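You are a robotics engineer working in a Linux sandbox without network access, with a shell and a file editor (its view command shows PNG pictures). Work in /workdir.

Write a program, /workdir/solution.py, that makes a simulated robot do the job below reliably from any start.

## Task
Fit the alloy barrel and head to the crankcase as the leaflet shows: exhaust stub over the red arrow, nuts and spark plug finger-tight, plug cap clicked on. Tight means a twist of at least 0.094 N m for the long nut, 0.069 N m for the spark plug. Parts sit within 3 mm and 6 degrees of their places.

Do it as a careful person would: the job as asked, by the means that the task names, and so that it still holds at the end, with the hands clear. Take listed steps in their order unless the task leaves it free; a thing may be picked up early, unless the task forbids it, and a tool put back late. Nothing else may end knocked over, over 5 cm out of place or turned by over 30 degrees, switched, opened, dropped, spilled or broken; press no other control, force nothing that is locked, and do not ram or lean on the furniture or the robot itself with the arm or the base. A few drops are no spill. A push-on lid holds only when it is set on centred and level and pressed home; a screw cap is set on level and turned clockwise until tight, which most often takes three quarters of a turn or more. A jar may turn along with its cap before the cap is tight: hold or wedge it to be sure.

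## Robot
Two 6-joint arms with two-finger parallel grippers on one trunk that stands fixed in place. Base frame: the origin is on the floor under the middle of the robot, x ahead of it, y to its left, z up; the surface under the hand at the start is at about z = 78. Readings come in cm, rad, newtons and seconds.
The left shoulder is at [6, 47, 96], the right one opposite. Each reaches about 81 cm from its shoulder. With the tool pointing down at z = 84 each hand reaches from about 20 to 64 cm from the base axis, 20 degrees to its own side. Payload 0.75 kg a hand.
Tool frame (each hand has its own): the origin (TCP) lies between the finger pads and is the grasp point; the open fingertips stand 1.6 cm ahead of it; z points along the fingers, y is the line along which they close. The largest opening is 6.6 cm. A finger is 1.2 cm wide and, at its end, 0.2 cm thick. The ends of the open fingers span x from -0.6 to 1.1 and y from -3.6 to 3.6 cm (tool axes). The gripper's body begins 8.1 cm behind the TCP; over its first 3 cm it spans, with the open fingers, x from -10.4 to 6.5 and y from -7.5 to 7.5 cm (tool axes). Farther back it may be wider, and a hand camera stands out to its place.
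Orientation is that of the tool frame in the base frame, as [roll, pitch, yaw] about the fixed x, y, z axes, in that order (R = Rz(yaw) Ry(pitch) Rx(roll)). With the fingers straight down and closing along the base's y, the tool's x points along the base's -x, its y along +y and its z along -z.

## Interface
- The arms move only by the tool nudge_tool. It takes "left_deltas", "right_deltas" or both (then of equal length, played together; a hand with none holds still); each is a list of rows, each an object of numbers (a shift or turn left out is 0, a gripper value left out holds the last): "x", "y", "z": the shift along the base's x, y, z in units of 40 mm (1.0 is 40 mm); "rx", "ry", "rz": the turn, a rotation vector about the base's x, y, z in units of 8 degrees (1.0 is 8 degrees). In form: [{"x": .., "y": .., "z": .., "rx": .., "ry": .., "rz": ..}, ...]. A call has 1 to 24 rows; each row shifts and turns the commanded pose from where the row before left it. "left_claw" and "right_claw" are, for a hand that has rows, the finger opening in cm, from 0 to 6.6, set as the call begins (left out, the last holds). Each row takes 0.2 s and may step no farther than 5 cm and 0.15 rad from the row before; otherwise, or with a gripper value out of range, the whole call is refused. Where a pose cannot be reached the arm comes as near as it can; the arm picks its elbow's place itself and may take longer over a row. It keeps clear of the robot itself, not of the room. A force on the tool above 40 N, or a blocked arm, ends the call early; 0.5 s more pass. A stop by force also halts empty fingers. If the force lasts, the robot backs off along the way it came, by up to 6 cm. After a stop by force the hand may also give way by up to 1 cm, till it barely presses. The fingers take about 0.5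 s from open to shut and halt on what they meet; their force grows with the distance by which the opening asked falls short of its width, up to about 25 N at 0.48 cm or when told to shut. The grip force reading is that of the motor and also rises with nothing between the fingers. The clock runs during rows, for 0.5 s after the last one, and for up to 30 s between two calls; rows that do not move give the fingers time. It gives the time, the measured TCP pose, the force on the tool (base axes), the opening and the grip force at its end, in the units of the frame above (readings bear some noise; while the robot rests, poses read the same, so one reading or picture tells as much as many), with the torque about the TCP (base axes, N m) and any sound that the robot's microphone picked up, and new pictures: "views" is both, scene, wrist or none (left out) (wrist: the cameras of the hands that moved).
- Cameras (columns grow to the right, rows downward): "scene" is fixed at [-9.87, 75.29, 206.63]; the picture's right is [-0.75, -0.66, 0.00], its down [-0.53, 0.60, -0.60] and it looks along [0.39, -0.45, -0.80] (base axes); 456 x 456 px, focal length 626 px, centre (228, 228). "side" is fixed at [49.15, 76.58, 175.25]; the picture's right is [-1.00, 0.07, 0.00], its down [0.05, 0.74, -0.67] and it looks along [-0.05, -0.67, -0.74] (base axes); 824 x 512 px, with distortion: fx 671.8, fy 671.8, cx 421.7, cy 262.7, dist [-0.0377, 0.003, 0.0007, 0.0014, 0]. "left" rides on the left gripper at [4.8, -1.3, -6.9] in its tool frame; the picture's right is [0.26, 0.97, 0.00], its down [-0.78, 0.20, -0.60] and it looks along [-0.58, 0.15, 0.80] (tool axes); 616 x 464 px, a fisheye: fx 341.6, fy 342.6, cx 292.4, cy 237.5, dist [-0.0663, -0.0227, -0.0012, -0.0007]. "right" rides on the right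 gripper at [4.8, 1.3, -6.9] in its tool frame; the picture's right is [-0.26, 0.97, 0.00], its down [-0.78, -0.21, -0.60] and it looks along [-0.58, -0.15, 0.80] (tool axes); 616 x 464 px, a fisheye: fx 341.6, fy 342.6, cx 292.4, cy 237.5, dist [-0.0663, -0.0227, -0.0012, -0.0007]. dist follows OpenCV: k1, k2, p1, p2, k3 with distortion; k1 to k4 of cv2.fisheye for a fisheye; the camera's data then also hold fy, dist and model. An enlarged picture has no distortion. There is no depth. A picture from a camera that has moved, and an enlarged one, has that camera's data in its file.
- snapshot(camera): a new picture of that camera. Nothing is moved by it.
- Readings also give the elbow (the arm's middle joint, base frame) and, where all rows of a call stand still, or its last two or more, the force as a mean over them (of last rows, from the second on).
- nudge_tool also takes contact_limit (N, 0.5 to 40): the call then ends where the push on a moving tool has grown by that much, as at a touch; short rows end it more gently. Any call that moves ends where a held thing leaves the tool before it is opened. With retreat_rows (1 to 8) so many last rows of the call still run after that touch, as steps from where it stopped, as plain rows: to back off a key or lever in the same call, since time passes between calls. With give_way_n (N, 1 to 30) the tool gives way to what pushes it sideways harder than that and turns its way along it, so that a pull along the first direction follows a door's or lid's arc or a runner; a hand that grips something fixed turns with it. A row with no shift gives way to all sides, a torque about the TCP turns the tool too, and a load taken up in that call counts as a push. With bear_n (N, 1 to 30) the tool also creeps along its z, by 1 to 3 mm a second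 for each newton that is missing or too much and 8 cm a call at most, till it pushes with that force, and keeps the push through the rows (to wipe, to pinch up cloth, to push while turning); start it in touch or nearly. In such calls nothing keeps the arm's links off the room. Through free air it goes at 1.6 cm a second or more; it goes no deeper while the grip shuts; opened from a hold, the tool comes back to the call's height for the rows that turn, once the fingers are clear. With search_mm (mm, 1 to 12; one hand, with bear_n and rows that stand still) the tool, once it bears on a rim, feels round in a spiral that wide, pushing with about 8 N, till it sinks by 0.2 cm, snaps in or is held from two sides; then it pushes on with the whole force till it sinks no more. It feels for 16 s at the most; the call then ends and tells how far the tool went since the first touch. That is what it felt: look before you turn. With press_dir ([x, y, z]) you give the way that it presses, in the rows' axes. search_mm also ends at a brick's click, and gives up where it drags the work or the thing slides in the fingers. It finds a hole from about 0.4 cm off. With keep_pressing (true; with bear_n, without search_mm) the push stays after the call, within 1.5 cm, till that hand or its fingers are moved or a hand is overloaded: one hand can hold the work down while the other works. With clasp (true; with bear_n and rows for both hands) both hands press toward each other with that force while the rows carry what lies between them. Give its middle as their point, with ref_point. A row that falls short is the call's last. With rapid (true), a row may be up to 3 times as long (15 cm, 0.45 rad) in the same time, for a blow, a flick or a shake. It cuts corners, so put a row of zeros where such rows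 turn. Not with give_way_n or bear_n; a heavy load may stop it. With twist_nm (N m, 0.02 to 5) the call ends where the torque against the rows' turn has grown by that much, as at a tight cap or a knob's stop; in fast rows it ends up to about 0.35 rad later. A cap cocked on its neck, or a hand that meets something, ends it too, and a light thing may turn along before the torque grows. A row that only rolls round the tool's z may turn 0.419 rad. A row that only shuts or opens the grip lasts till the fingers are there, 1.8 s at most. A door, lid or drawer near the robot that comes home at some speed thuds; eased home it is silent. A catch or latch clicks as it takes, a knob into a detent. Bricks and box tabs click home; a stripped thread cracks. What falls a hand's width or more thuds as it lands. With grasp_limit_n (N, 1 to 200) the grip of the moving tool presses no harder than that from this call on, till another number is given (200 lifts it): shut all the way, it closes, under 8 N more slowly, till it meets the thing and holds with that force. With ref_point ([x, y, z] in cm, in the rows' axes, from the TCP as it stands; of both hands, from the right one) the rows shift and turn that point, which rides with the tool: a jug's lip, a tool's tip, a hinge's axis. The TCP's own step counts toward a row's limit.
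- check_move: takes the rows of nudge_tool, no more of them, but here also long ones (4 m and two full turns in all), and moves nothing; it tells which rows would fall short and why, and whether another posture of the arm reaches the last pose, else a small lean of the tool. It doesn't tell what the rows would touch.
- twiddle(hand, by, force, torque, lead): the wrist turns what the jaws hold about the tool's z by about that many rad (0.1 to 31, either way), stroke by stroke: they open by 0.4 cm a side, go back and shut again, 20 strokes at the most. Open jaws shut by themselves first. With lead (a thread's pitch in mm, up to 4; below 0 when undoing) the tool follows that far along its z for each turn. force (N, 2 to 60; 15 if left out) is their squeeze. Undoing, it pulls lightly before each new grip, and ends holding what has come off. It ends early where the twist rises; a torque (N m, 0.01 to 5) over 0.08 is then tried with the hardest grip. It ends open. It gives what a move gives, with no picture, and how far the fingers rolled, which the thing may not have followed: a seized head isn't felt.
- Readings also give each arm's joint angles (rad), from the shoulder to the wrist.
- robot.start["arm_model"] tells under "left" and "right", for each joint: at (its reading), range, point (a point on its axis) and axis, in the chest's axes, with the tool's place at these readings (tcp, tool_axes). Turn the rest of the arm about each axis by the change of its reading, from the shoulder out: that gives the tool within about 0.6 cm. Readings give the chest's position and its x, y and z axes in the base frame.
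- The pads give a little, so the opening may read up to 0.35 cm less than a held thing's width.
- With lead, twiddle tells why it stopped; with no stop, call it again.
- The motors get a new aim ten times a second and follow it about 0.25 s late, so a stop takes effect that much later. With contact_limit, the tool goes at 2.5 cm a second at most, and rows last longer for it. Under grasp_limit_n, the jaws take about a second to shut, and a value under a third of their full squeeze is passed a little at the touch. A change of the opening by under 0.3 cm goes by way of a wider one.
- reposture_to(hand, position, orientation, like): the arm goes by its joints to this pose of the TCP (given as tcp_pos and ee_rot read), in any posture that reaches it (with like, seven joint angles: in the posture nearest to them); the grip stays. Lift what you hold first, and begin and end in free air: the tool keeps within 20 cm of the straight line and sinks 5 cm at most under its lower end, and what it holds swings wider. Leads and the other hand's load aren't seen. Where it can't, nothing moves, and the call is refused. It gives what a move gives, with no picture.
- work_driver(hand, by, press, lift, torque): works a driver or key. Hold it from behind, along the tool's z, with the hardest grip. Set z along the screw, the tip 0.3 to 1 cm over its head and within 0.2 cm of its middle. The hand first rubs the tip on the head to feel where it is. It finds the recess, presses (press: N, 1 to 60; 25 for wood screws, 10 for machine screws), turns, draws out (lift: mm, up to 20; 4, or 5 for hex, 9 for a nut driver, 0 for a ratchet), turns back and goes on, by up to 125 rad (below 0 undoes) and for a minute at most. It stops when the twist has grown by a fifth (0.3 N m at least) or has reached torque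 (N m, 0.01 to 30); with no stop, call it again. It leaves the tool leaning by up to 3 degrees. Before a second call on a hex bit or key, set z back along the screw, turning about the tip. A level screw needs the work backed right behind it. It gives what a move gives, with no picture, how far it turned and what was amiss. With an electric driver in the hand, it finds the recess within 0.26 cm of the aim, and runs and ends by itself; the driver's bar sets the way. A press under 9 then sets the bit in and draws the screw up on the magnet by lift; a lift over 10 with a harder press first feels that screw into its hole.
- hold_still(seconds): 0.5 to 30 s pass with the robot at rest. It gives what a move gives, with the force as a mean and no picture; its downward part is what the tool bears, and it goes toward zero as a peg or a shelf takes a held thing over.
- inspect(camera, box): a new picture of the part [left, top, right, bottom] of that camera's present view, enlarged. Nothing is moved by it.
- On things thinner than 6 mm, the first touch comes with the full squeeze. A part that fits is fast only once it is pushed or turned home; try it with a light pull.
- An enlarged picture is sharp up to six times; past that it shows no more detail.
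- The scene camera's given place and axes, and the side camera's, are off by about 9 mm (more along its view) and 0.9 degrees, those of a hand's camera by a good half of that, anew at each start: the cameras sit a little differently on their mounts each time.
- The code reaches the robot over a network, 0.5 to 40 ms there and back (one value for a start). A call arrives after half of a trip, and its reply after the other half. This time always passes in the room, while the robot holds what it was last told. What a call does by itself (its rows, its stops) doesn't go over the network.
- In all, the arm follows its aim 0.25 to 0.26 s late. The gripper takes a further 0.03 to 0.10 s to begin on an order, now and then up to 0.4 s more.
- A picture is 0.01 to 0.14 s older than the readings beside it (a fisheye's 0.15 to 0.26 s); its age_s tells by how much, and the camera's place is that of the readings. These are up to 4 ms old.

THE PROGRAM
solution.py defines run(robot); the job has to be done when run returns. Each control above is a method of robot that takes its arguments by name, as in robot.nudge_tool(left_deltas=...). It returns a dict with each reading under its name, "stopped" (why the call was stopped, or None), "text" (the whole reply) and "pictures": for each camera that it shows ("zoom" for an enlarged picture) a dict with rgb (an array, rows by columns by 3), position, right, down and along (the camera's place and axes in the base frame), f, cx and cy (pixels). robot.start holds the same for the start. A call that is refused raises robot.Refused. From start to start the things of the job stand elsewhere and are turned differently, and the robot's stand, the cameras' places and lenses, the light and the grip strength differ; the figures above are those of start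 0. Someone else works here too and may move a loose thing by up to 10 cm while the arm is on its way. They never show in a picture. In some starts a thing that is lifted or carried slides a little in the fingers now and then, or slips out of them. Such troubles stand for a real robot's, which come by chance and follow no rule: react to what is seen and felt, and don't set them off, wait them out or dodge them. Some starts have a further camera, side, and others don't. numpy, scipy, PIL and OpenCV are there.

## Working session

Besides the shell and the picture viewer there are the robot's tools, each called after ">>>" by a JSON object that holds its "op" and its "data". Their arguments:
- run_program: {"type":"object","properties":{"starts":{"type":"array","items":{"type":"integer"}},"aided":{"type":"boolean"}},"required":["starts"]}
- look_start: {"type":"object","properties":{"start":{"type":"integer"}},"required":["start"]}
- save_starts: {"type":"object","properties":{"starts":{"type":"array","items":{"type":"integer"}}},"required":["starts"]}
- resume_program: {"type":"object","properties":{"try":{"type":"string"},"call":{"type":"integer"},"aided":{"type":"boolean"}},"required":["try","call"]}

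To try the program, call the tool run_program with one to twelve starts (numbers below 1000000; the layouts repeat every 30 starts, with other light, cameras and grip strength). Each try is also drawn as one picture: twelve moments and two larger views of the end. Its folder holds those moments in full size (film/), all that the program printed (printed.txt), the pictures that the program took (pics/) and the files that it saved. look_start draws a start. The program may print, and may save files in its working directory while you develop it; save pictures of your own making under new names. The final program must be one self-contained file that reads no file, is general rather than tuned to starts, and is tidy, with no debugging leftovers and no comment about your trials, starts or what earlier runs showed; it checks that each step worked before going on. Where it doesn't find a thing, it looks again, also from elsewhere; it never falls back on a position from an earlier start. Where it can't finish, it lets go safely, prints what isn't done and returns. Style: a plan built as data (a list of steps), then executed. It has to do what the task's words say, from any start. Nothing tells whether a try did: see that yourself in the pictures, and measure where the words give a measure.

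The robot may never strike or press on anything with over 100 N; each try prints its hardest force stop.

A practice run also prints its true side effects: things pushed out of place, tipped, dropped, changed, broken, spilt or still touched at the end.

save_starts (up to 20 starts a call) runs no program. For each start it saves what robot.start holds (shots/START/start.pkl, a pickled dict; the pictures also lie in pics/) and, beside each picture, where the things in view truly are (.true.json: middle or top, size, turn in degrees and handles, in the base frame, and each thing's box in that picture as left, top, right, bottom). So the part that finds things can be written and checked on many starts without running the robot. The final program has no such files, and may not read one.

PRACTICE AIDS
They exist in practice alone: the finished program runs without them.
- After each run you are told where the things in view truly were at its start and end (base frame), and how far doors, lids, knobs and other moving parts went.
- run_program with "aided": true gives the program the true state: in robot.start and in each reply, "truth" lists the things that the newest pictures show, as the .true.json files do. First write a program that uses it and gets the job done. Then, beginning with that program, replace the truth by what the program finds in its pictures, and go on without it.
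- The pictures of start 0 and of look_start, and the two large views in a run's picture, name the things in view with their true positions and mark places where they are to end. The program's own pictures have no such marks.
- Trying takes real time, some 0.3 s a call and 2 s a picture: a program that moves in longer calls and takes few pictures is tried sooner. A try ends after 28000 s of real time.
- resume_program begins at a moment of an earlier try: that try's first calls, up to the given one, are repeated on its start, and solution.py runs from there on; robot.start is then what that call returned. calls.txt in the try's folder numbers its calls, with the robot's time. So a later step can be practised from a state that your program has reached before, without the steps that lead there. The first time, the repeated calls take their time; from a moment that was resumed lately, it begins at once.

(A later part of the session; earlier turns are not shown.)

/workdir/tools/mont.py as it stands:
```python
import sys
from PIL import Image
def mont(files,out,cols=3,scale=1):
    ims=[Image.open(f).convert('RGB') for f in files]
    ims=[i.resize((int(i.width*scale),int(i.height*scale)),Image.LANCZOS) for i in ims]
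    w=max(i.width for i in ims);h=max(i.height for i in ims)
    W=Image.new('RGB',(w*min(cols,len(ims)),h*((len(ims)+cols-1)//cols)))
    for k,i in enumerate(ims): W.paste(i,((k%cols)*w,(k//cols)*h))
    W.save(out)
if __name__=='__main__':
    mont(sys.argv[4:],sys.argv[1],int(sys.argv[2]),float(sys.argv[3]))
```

View /workdir/pics/m.png

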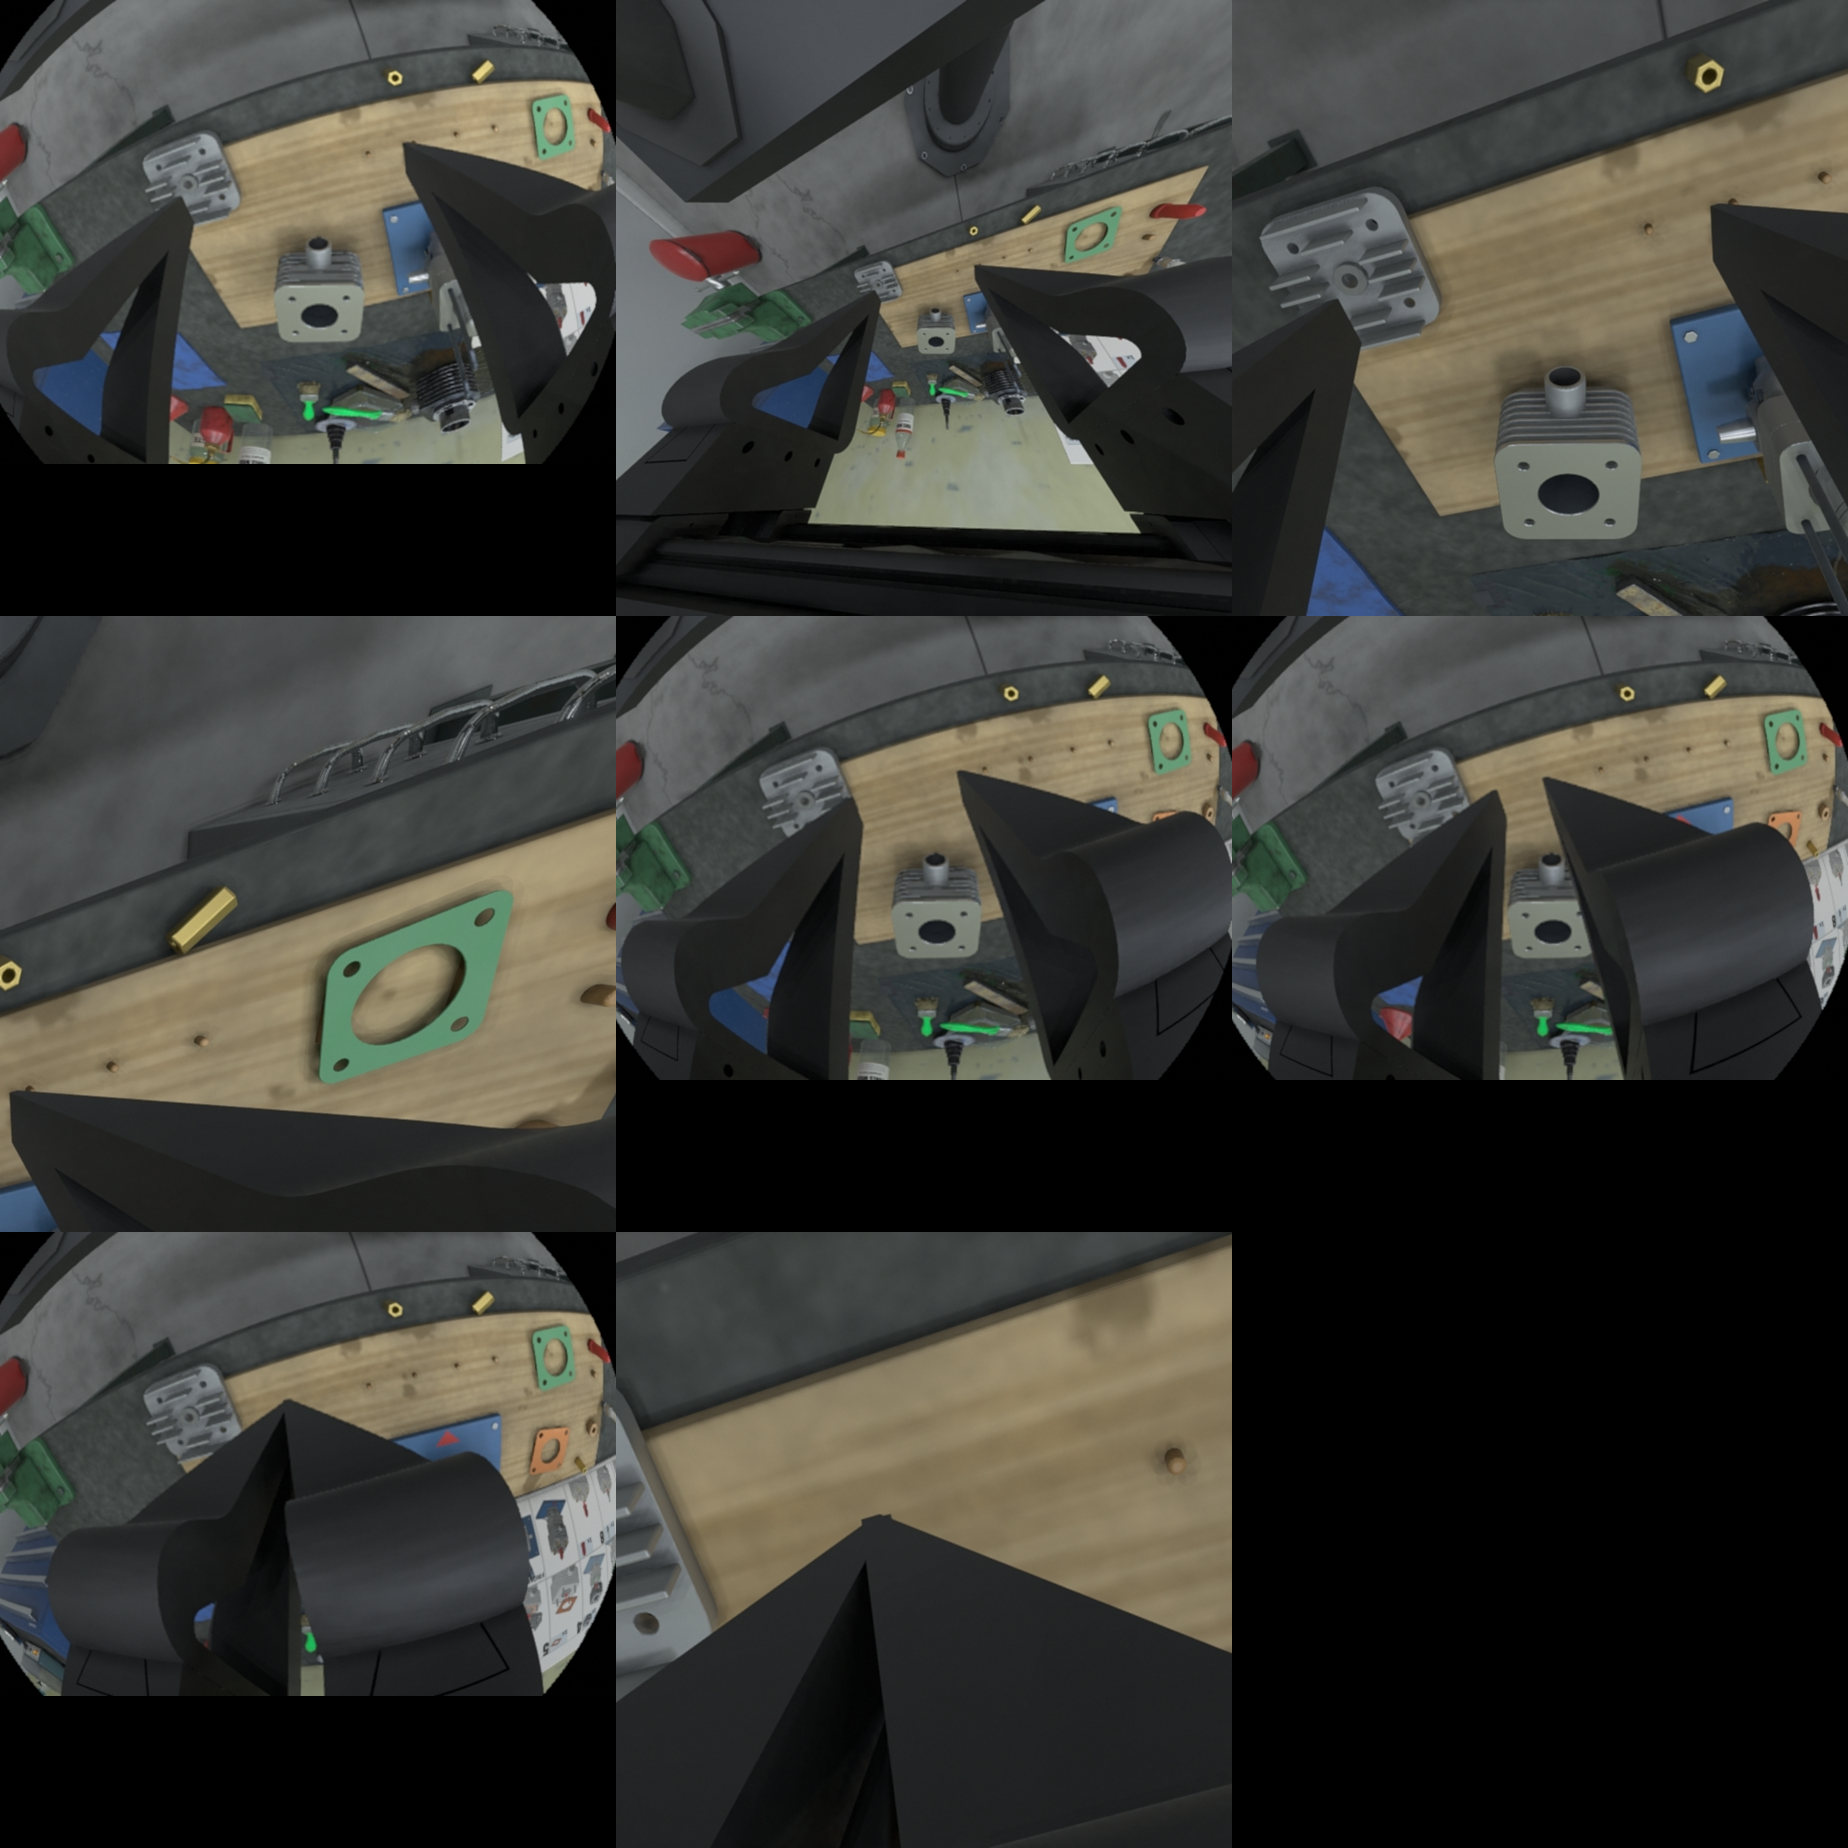

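```bash
cd /workdir; mkdir -p src exp; cat > exp/base0.py <<'E'
import numpy as np, cv2, time, pickle
from scipy.spatial.transform import Rotation as Ro
def Rx(a): return Ro.from_rotvec([a,0,0]).as_matrix()
def Ry(a): return Ro.from_rotvec([0,a,0]).as_matrix()
def Rz(a): return Ro.from_rotvec([0,0,a]).as_matrix()
def T(R=np.eye(3),p=(0,0,0)):
    M=np.eye(4);M[:3,:3]=R;M[:3,3]=p;return M
def rv(R): return Ro.from_matrix(R).as_rotvec()
rad=np.radians
class Arm:
    def __init__(s,robot,h):
        s.robot=robot;s.h=h;s.sh=np.array([6,47 if h=='left' else -47,96.0]);s.take(robot.start);s.cmd=s.pose.copy();s.log=[]
    def take(s,r):
        s.r=r;h=s.h
        s.pose=T(Ro.from_euler('xyz',r[h+'_ee_rot']).as_matrix(),r[h+'_tcp_pos'])
        s.q=np.array(r[h+'_joint angles']);s.F=np.array(r.get(h+'_mean force',r[h+'_wrist_force']));s.w=r[h+'_gripper_width']
    def show(s,tag=''):
        r=s.r;h=s.h
        print(tag,r['t'],'pos',r[h+'_tcp_pos'],'lag',np.round(s.cmd[:3,3]-s.pose[:3,3],2),np.round(np.degrees(rv(s.cmd[:3,:3]@s.pose[:3,:3].T)),1),'F',s.F,'M',r[h+'_wrist_torque'],'w',s.w,r[h+'_grip_force'],r['stopped'] or '',r.get('sound',''))
    def go(s,G,step=4.0,claw=None,rest=0,**kw):
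        d=G[:3,3]-s.cmd[:3,3];w=rv(G[:3,:3]@s.cmd[:3,:3].T)
        n=max(1,int(np.ceil(max(np.linalg.norm(d)/step,np.linalg.norm(w)/0.14))))
        row=dict(zip(['x','y','z','rx','ry','rz'],map(float,list(d/n/4)+list(np.degrees(w)/n/8))))
        rows=[row]*n+[{}]*rest
        if claw is not None: kw[s.h+'_claw']=claw
        for i in range(0,len(rows),24):
            s.take(s.robot.nudge_tool(**{s.h+'_deltas':rows[i:i+24]},**kw))
            if s.r['stopped']:
                print('STOP',s.r['stopped']);s.cmd=s.pose.copy();return False
        s.cmd=G.copy();return True
    def by(s,d,**kw): return s.go(T(p=d)@s.cmd,**kw)
    def lean(s,p,tilt=0,roll=0):
        a=np.arctan2(p[1]-s.sh[1],p[0]-s.sh[0])
        return T(Rz(a)@Ry(np.pi-rad(tilt))@Rz(rad(roll)),p)
    def reach(s,G): return np.linalg.norm(G[:3,3]-19.96*G[:3,2]-s.sh)
    def cam(s):
        k=1 if s.h=='right' else -1
        R=Ro.from_matrix(np.array([[-.26*k,.97,0],[-.78,-.205*k,-.6],[-.58,-.15*k,.8]]).T).as_matrix()
        return T(R,[4.8,1.3*k,-6.9])
    def zoom(s,p,r,tag=''):
        C=s.pose@s.cam();v=C[:3,:3].T@(np.array(p)-C[:3,3]);d=np.linalg.norm(v)
        th=np.arccos(v[2]/d);td=th*(1-.0663*th**2-.0227*th**4);u=v[:2]/np.linalg.norm(v[:2])*td*342+[292,237];e=r/d*342
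        box=[max(0,int(u[0]-e)),max(0,int(u[1]-e)),min(616,int(u[0]+e)),min(464,int(u[1]+e))]
        return s.box(box,tag)
    def box(s,box,tag=''):
        try: z=s.robot.inspect(camera=s.h,box=box)['pictures']['zoom']
        except s.robot.Refused as e: print('refused',e); return
        s.log.append(dict(z,tag=tag,q=s.q,pose=s.pose,cmd=s.cmd,w=s.w,hand=s.h,F=s.F));return z
    def view(s,p,dist,tilt,roll,off=20):
        G=s.lean(p,tilt,roll);c=s.cam()[:3,3];k=1 if s.h=='right' else -1
        v=np.array([-np.sin(rad(off)),-.15*k,np.cos(rad(off))]);v/=np.linalg.norm(v)
        G[:3,3]=np.array(p)-G[:3,:3]@(c+v*dist);return G
E
cat exp/base0.py > solution.py; cat >> solution.py <<'E'
def run(robot):
    L,R=Arm(robot,'left'),Arm(robot,'right')
    def vis(A,name,p,r,views):
        for v in views:
            G=A.view(p,*v)
            print(name,v,np.round(G[:3,3],1),round(A.reach(G),1))
            if A.reach(G)>59.5: continue
            A.go(G,rest=2);A.zoom(p,r,name)
    # start 17
    vis(R,'head',[34.5,-33.4,80.7],7.5,[(24,0,0,12),(24,25,0,25),(24,0,80,35),(24,0,-80,35)])
    vis(R,'barrel',[52.9,-25.5,83.2],8,[(26,0,0,15),(28,25,0,30),(28,15,-70,35),(28,15,70,35)])
    R.go(R.lean([40,-18,110],10))
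    vis(R,'case',[49,-6,89],11,[(34,15,0,15),(34,30,0,30),(36,20,60,35),(36,25,-60,35)])
    R.go(R.lean([35,-25,110],10))
    vis(L,'bg',[36.2,11.5,80.1],6.5,[(22,0,0,12),(26,25,0,30)])
    vis(L,'cg',[50,11,80],6.5,[(22,0,0,12),(26,25,0,30)])
    vis(L,'plug',[31.4,20.7,82.4],3.5,[(22,0,0,20),(22,25,0,35)])
    vis(L,'cap',[50.7,30.2,80.5],3.5,[(22,0,0,20),(22,25,0,35)])
    vis(L,'nut',[47.8,23.5,80.7],2.5,[(22,0,0,20),(22,25,0,35)])
    vis(L,'nutl',[43.6,29.5,78.7],2.5,[(22,0,0,20),(24,25,0,35)])
    pickle.dump(R.log+L.log,open('log.pkl','wb'))
E
```

```text
(no output)
```

>>> {"op": "run_program", "data": {"starts": [17]}}

```text
start 17: the program ran to its end; ended at 58 s after 48 calls; force stops 0; side effects: none; picture: runs/005_start17/film.png
truly, at the start (base frame, cm): crankcase middle [49.0, -6.0, 89.2], turned -90.0 degrees; base gasket middle [36.2, 11.5, 80.1], turned -84.0 degrees; alloy barrel middle [52.9, -25.5, 83.2], turned 33.0 degrees; copper head gasket middle [50.0, 11.0, 80.0], turned -98.0 degrees; cylinder head middle [34.5, -33.4, 80.7], turned 37.0 degrees; long nut middle [43.6, 29.5, 78.7], turned -13.0 degrees; long nut middle [28.3, -20.1, 79.5], turned -124.0 degrees; long nut middle [47.8, 23.5, 80.7], turned -159.0 degrees; long nut middle [39.7, -2.8, 80.7], turned 79.0 degrees; spark plug middle [31.4, 20.7, 82.4], turned -43.0 degrees; plug cap middle [50.7, 30.2, 80.5], turned 52.0 degrees; engine parts board middle [44.0, -6.0, 79.3], turned -90.0 degrees
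truly, at the end (base frame, cm): crankcase middle [49.0, -6.0, 89.2], turned -90.0 degrees; base gasket middle [36.2, 11.5, 80.1], turned -84.0 degrees; alloy barrel middle [52.9, -25.5, 83.2], turned 33.0 degrees; copper head gasket middle [50.0, 11.0, 80.0], turned -98.0 degrees; cylinder head middle [34.5, -33.4, 80.7], turned 37.0 degrees; long nut middle [43.6, 29.5, 78.7], turned -13.0 degrees; long nut middle [28.3, -20.1, 79.5], turned -124.0 degrees; long nut middle [47.8, 23.5, 80.7], turned -159.0 degrees; long nut middle [39.7, -2.8, 80.7], turned 79.0 degrees; spark plug middle [31.4, 20.7, 82.4], turned -43.0 degrees; plug cap middle [50.7, 30.2, 80.5], turned 52.0 degrees; engine parts board middle [44.0, -6.0, 79.3], turned -90.0 degrees; top spares chest drawer middle [43.8, 52.0, 53.7], slid to 0.0 (shut 0.0, open 31.5); parts scale tare button middle [54.9, 64.5, 79.9], slid to -0.0 (shut 0.0, open 0.2); engine leaflet middle [69.1, 17.0, 91.3], turned -90.0 degrees; sooty piston middle [69.5, 50.0, 81.9], turned -50.0 degrees
truly, parts that move: vice jaw slides from 0 (shut) to 80 (open) mm: 0 at the start, 0 to 0 on the way, 0 at the end; vice screw bar turns from 0 (shut) to 200 (open) degrees: 0 at the start, 0 to 0 on the way, 0 at the end; parts scale tare button slides from 0 (shut) to 2 (open) mm: -0 at the start, -0 to -0 on the way, -0 at the end; top spares chest drawer slides from 0 (shut) to 315 (open) mm: 0 at the start, 0 to 0 on the way, 0 at the end
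head (24, 0, 0, 12) [ 33.4 -31.4  97. ] 37.9
head (24, 25, 0, 25) [ 23.7 -36.1  91.7] 18.6
head (24, 0, 80, 35) [ 31.2 -24.9  93.2] 37.7
head (24, 0, -80, 35) [ 34.7 -42.5  93.2] 33.7
barrel (26, 0, 0, 15) [ 50.1 -23.9 101.1] 55.8
barrel (28, 25, 0, 30) [ 37.7 -29.3  94.9] 32.6
barrel (28, 15, -70, 35) [ 47.4 -38.4  96.8] 42.4
barrel (28, 15, 70, 35) [ 43.5 -17.3  98.2] 47.9
case (34, 15, 0, 15) [ 38.9 -10.5 112.7] 56.8
case (34, 30, 0, 30) [ 30.8 -18.1 102.2] 36.7
case (36, 20, 60, 35) [ 29.8  -2.8 108.4] 53.8
case (36, 25, -60, 35) [ 42.7 -27.9 104.4] 42.6
bg (22, 0, 0, 12) [34.9 10.  94.5] 50.4
bg (26, 25, 0, 30) [25.3 20.4 90.6] 27.6
cg (22, 0, 0, 12) [49.   9.3 94.4] 60.0
cg (26, 25, 0, 30) [37.7 17.8 90.5] 36.9
plug (22, 0, 0, 20) [28.2 21.2 95.9] 39.4
plug (22, 25, 0, 35) [21.9 27.7 89.1] 20.0
cap (22, 0, 0, 20) [47.5 29.3 94. ] 48.6
cap (22, 25, 0, 35) [39.2 32.4 87.2] 29.3
nut (22, 0, 0, 20) [44.5 23.1 94.2] 48.9
nut (22, 25, 0, 35) [36.7 27.5 87.4] 29.6
nutl (22, 0, 0, 20) [40.4 28.8 92.2] 42.1
nutl (24, 25, 0, 35) [30.6 33.1 86.3] 21.6
```

```bash
cd /workdir; ls runs/005_start17; python3 tools/mont.py pics/m.png 3 1 $(ls runs/005_start17/pics/*zoom.png | sed -n '1,3p;5,7p'); python3 tools/mont.py pics/m2.png 3 1 $(ls runs/005_start17/pics/*zoom.png | sed -n '9,14p'); python3 tools/mont.py pics/m3.png 5 0.6 $(ls runs/005_start17/pics/*zoom.png | sed -n '15,24p')
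```

```text
calls.txt
film
film.png
log.pkl
pics
printed.txt
solution.py
```

View /workdir/pics/m.png

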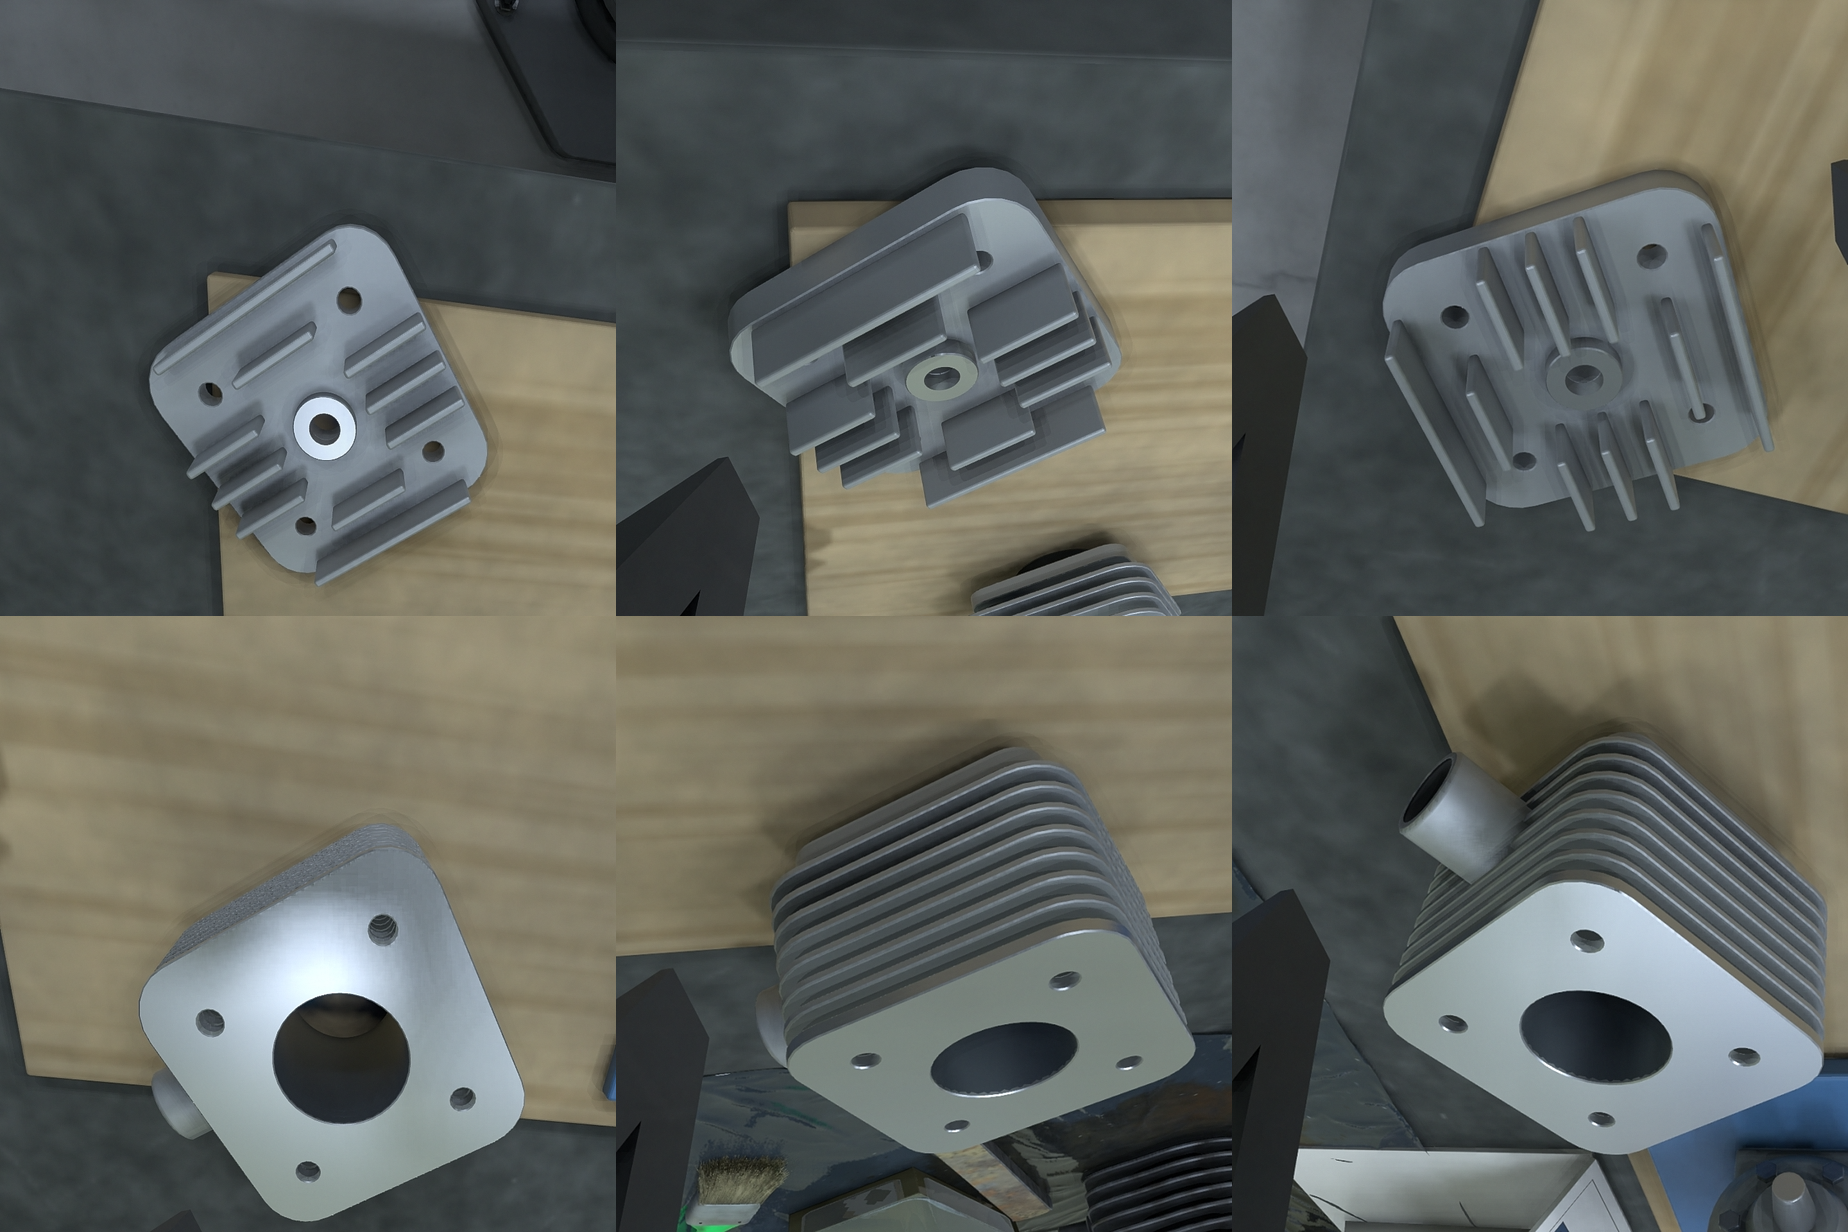

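View /workdir/pics/m2.png

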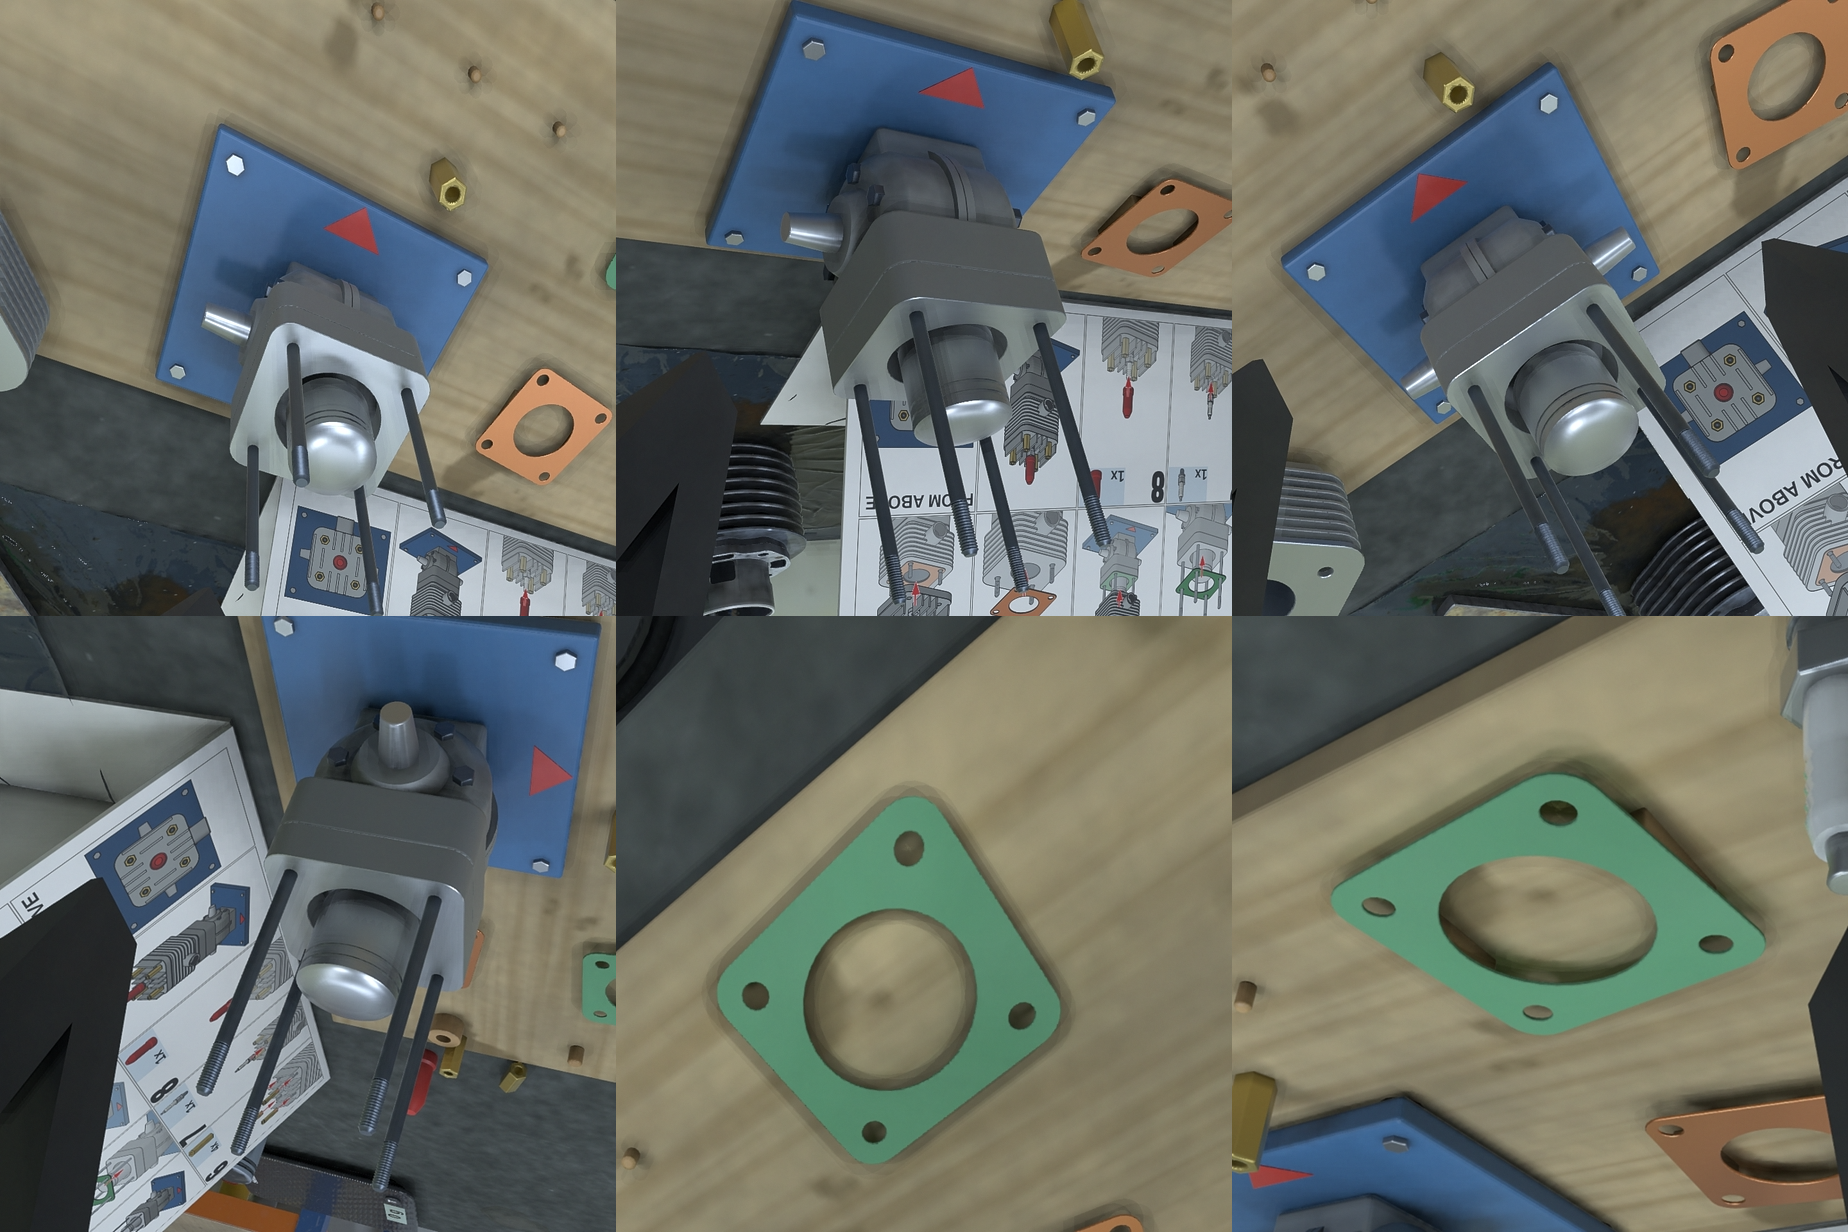

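View /workdir/pics/m3.png

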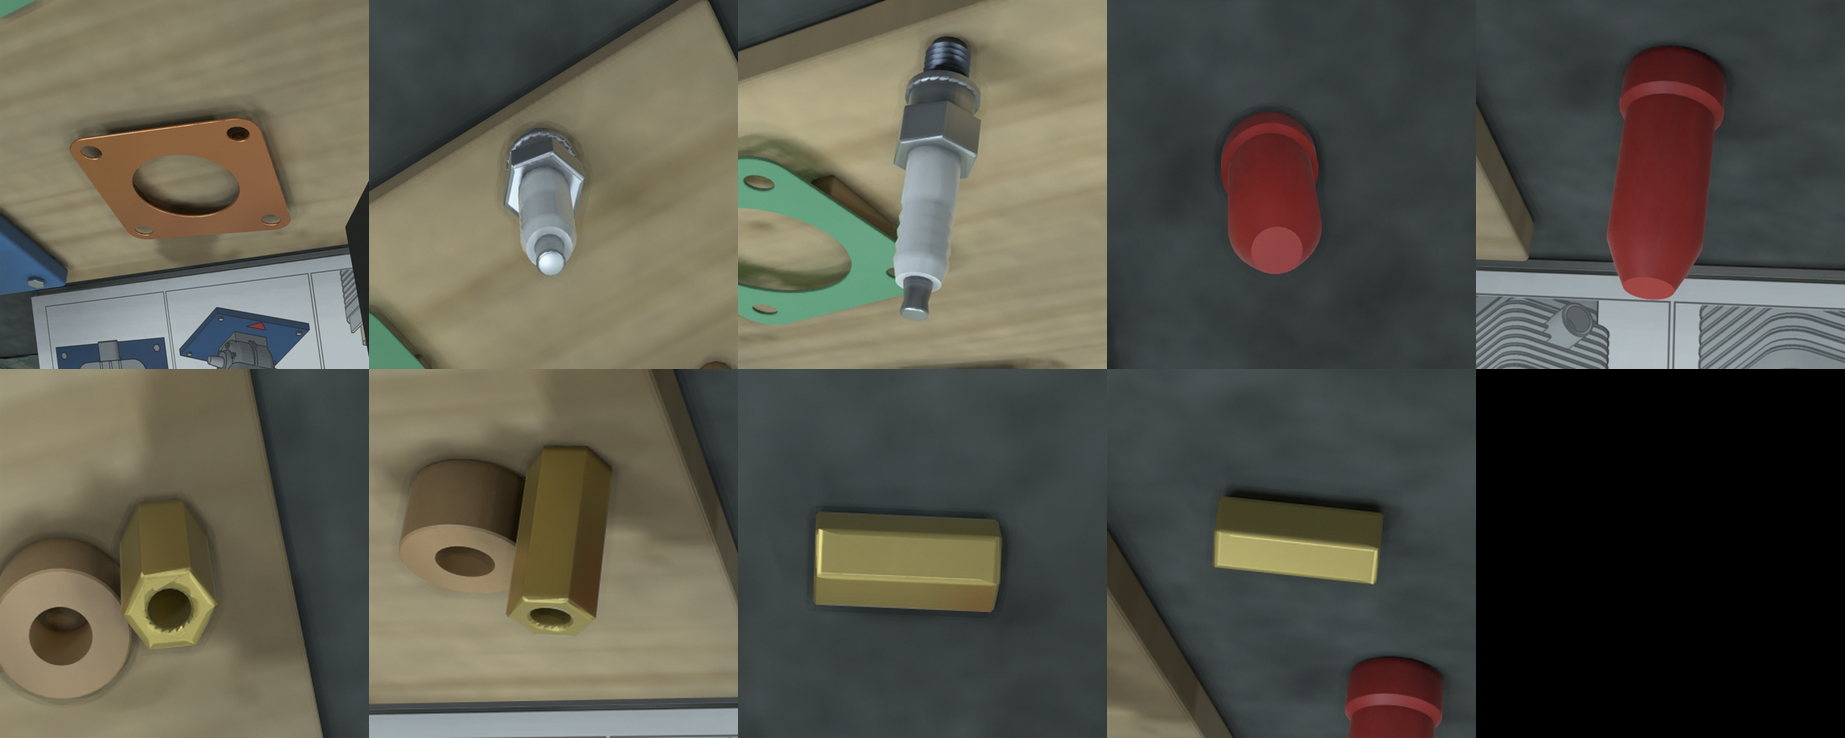

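```bash
cd /workdir; cat exp/base0.py > solution.py; cat >> solution.py <<'E'
def run(robot):
    print(time.time()%10000)
    L,R=Arm(robot,'left'),Arm(robot,'right')
    O=Ry(np.pi-rad(20))
    R.go(T(O,[43,-6,106]),rest=2);R.show()
    R.go(T(O,[47.5,-6,96]),rest=2,views='wrist');R.show()
    R.go(T(O,[48.8,-6,92.5]),step=.5,rest=2,views='wrist');R.show()
    R.go(R.cmd,claw=0,rest=4,views='wrist');R.show()
    for i in range(6):
        R.by([0,0,.5],step=.25,rest=3);R.show('up')
    robot.snapshot(camera='right')
    R.by([0,0,-3],step=.25,rest=3);R.show('down')
    for i in range(7):
        R.by([0,-1,0],step=.25,rest=3);R.show('side')
    robot.snapshot(camera='right')
    R.go(R.cmd,claw=6.6,rest=4);R.by([-4,0,12],step=2)
    print(time.time()%10000)
E
```

```text
(no output)
```

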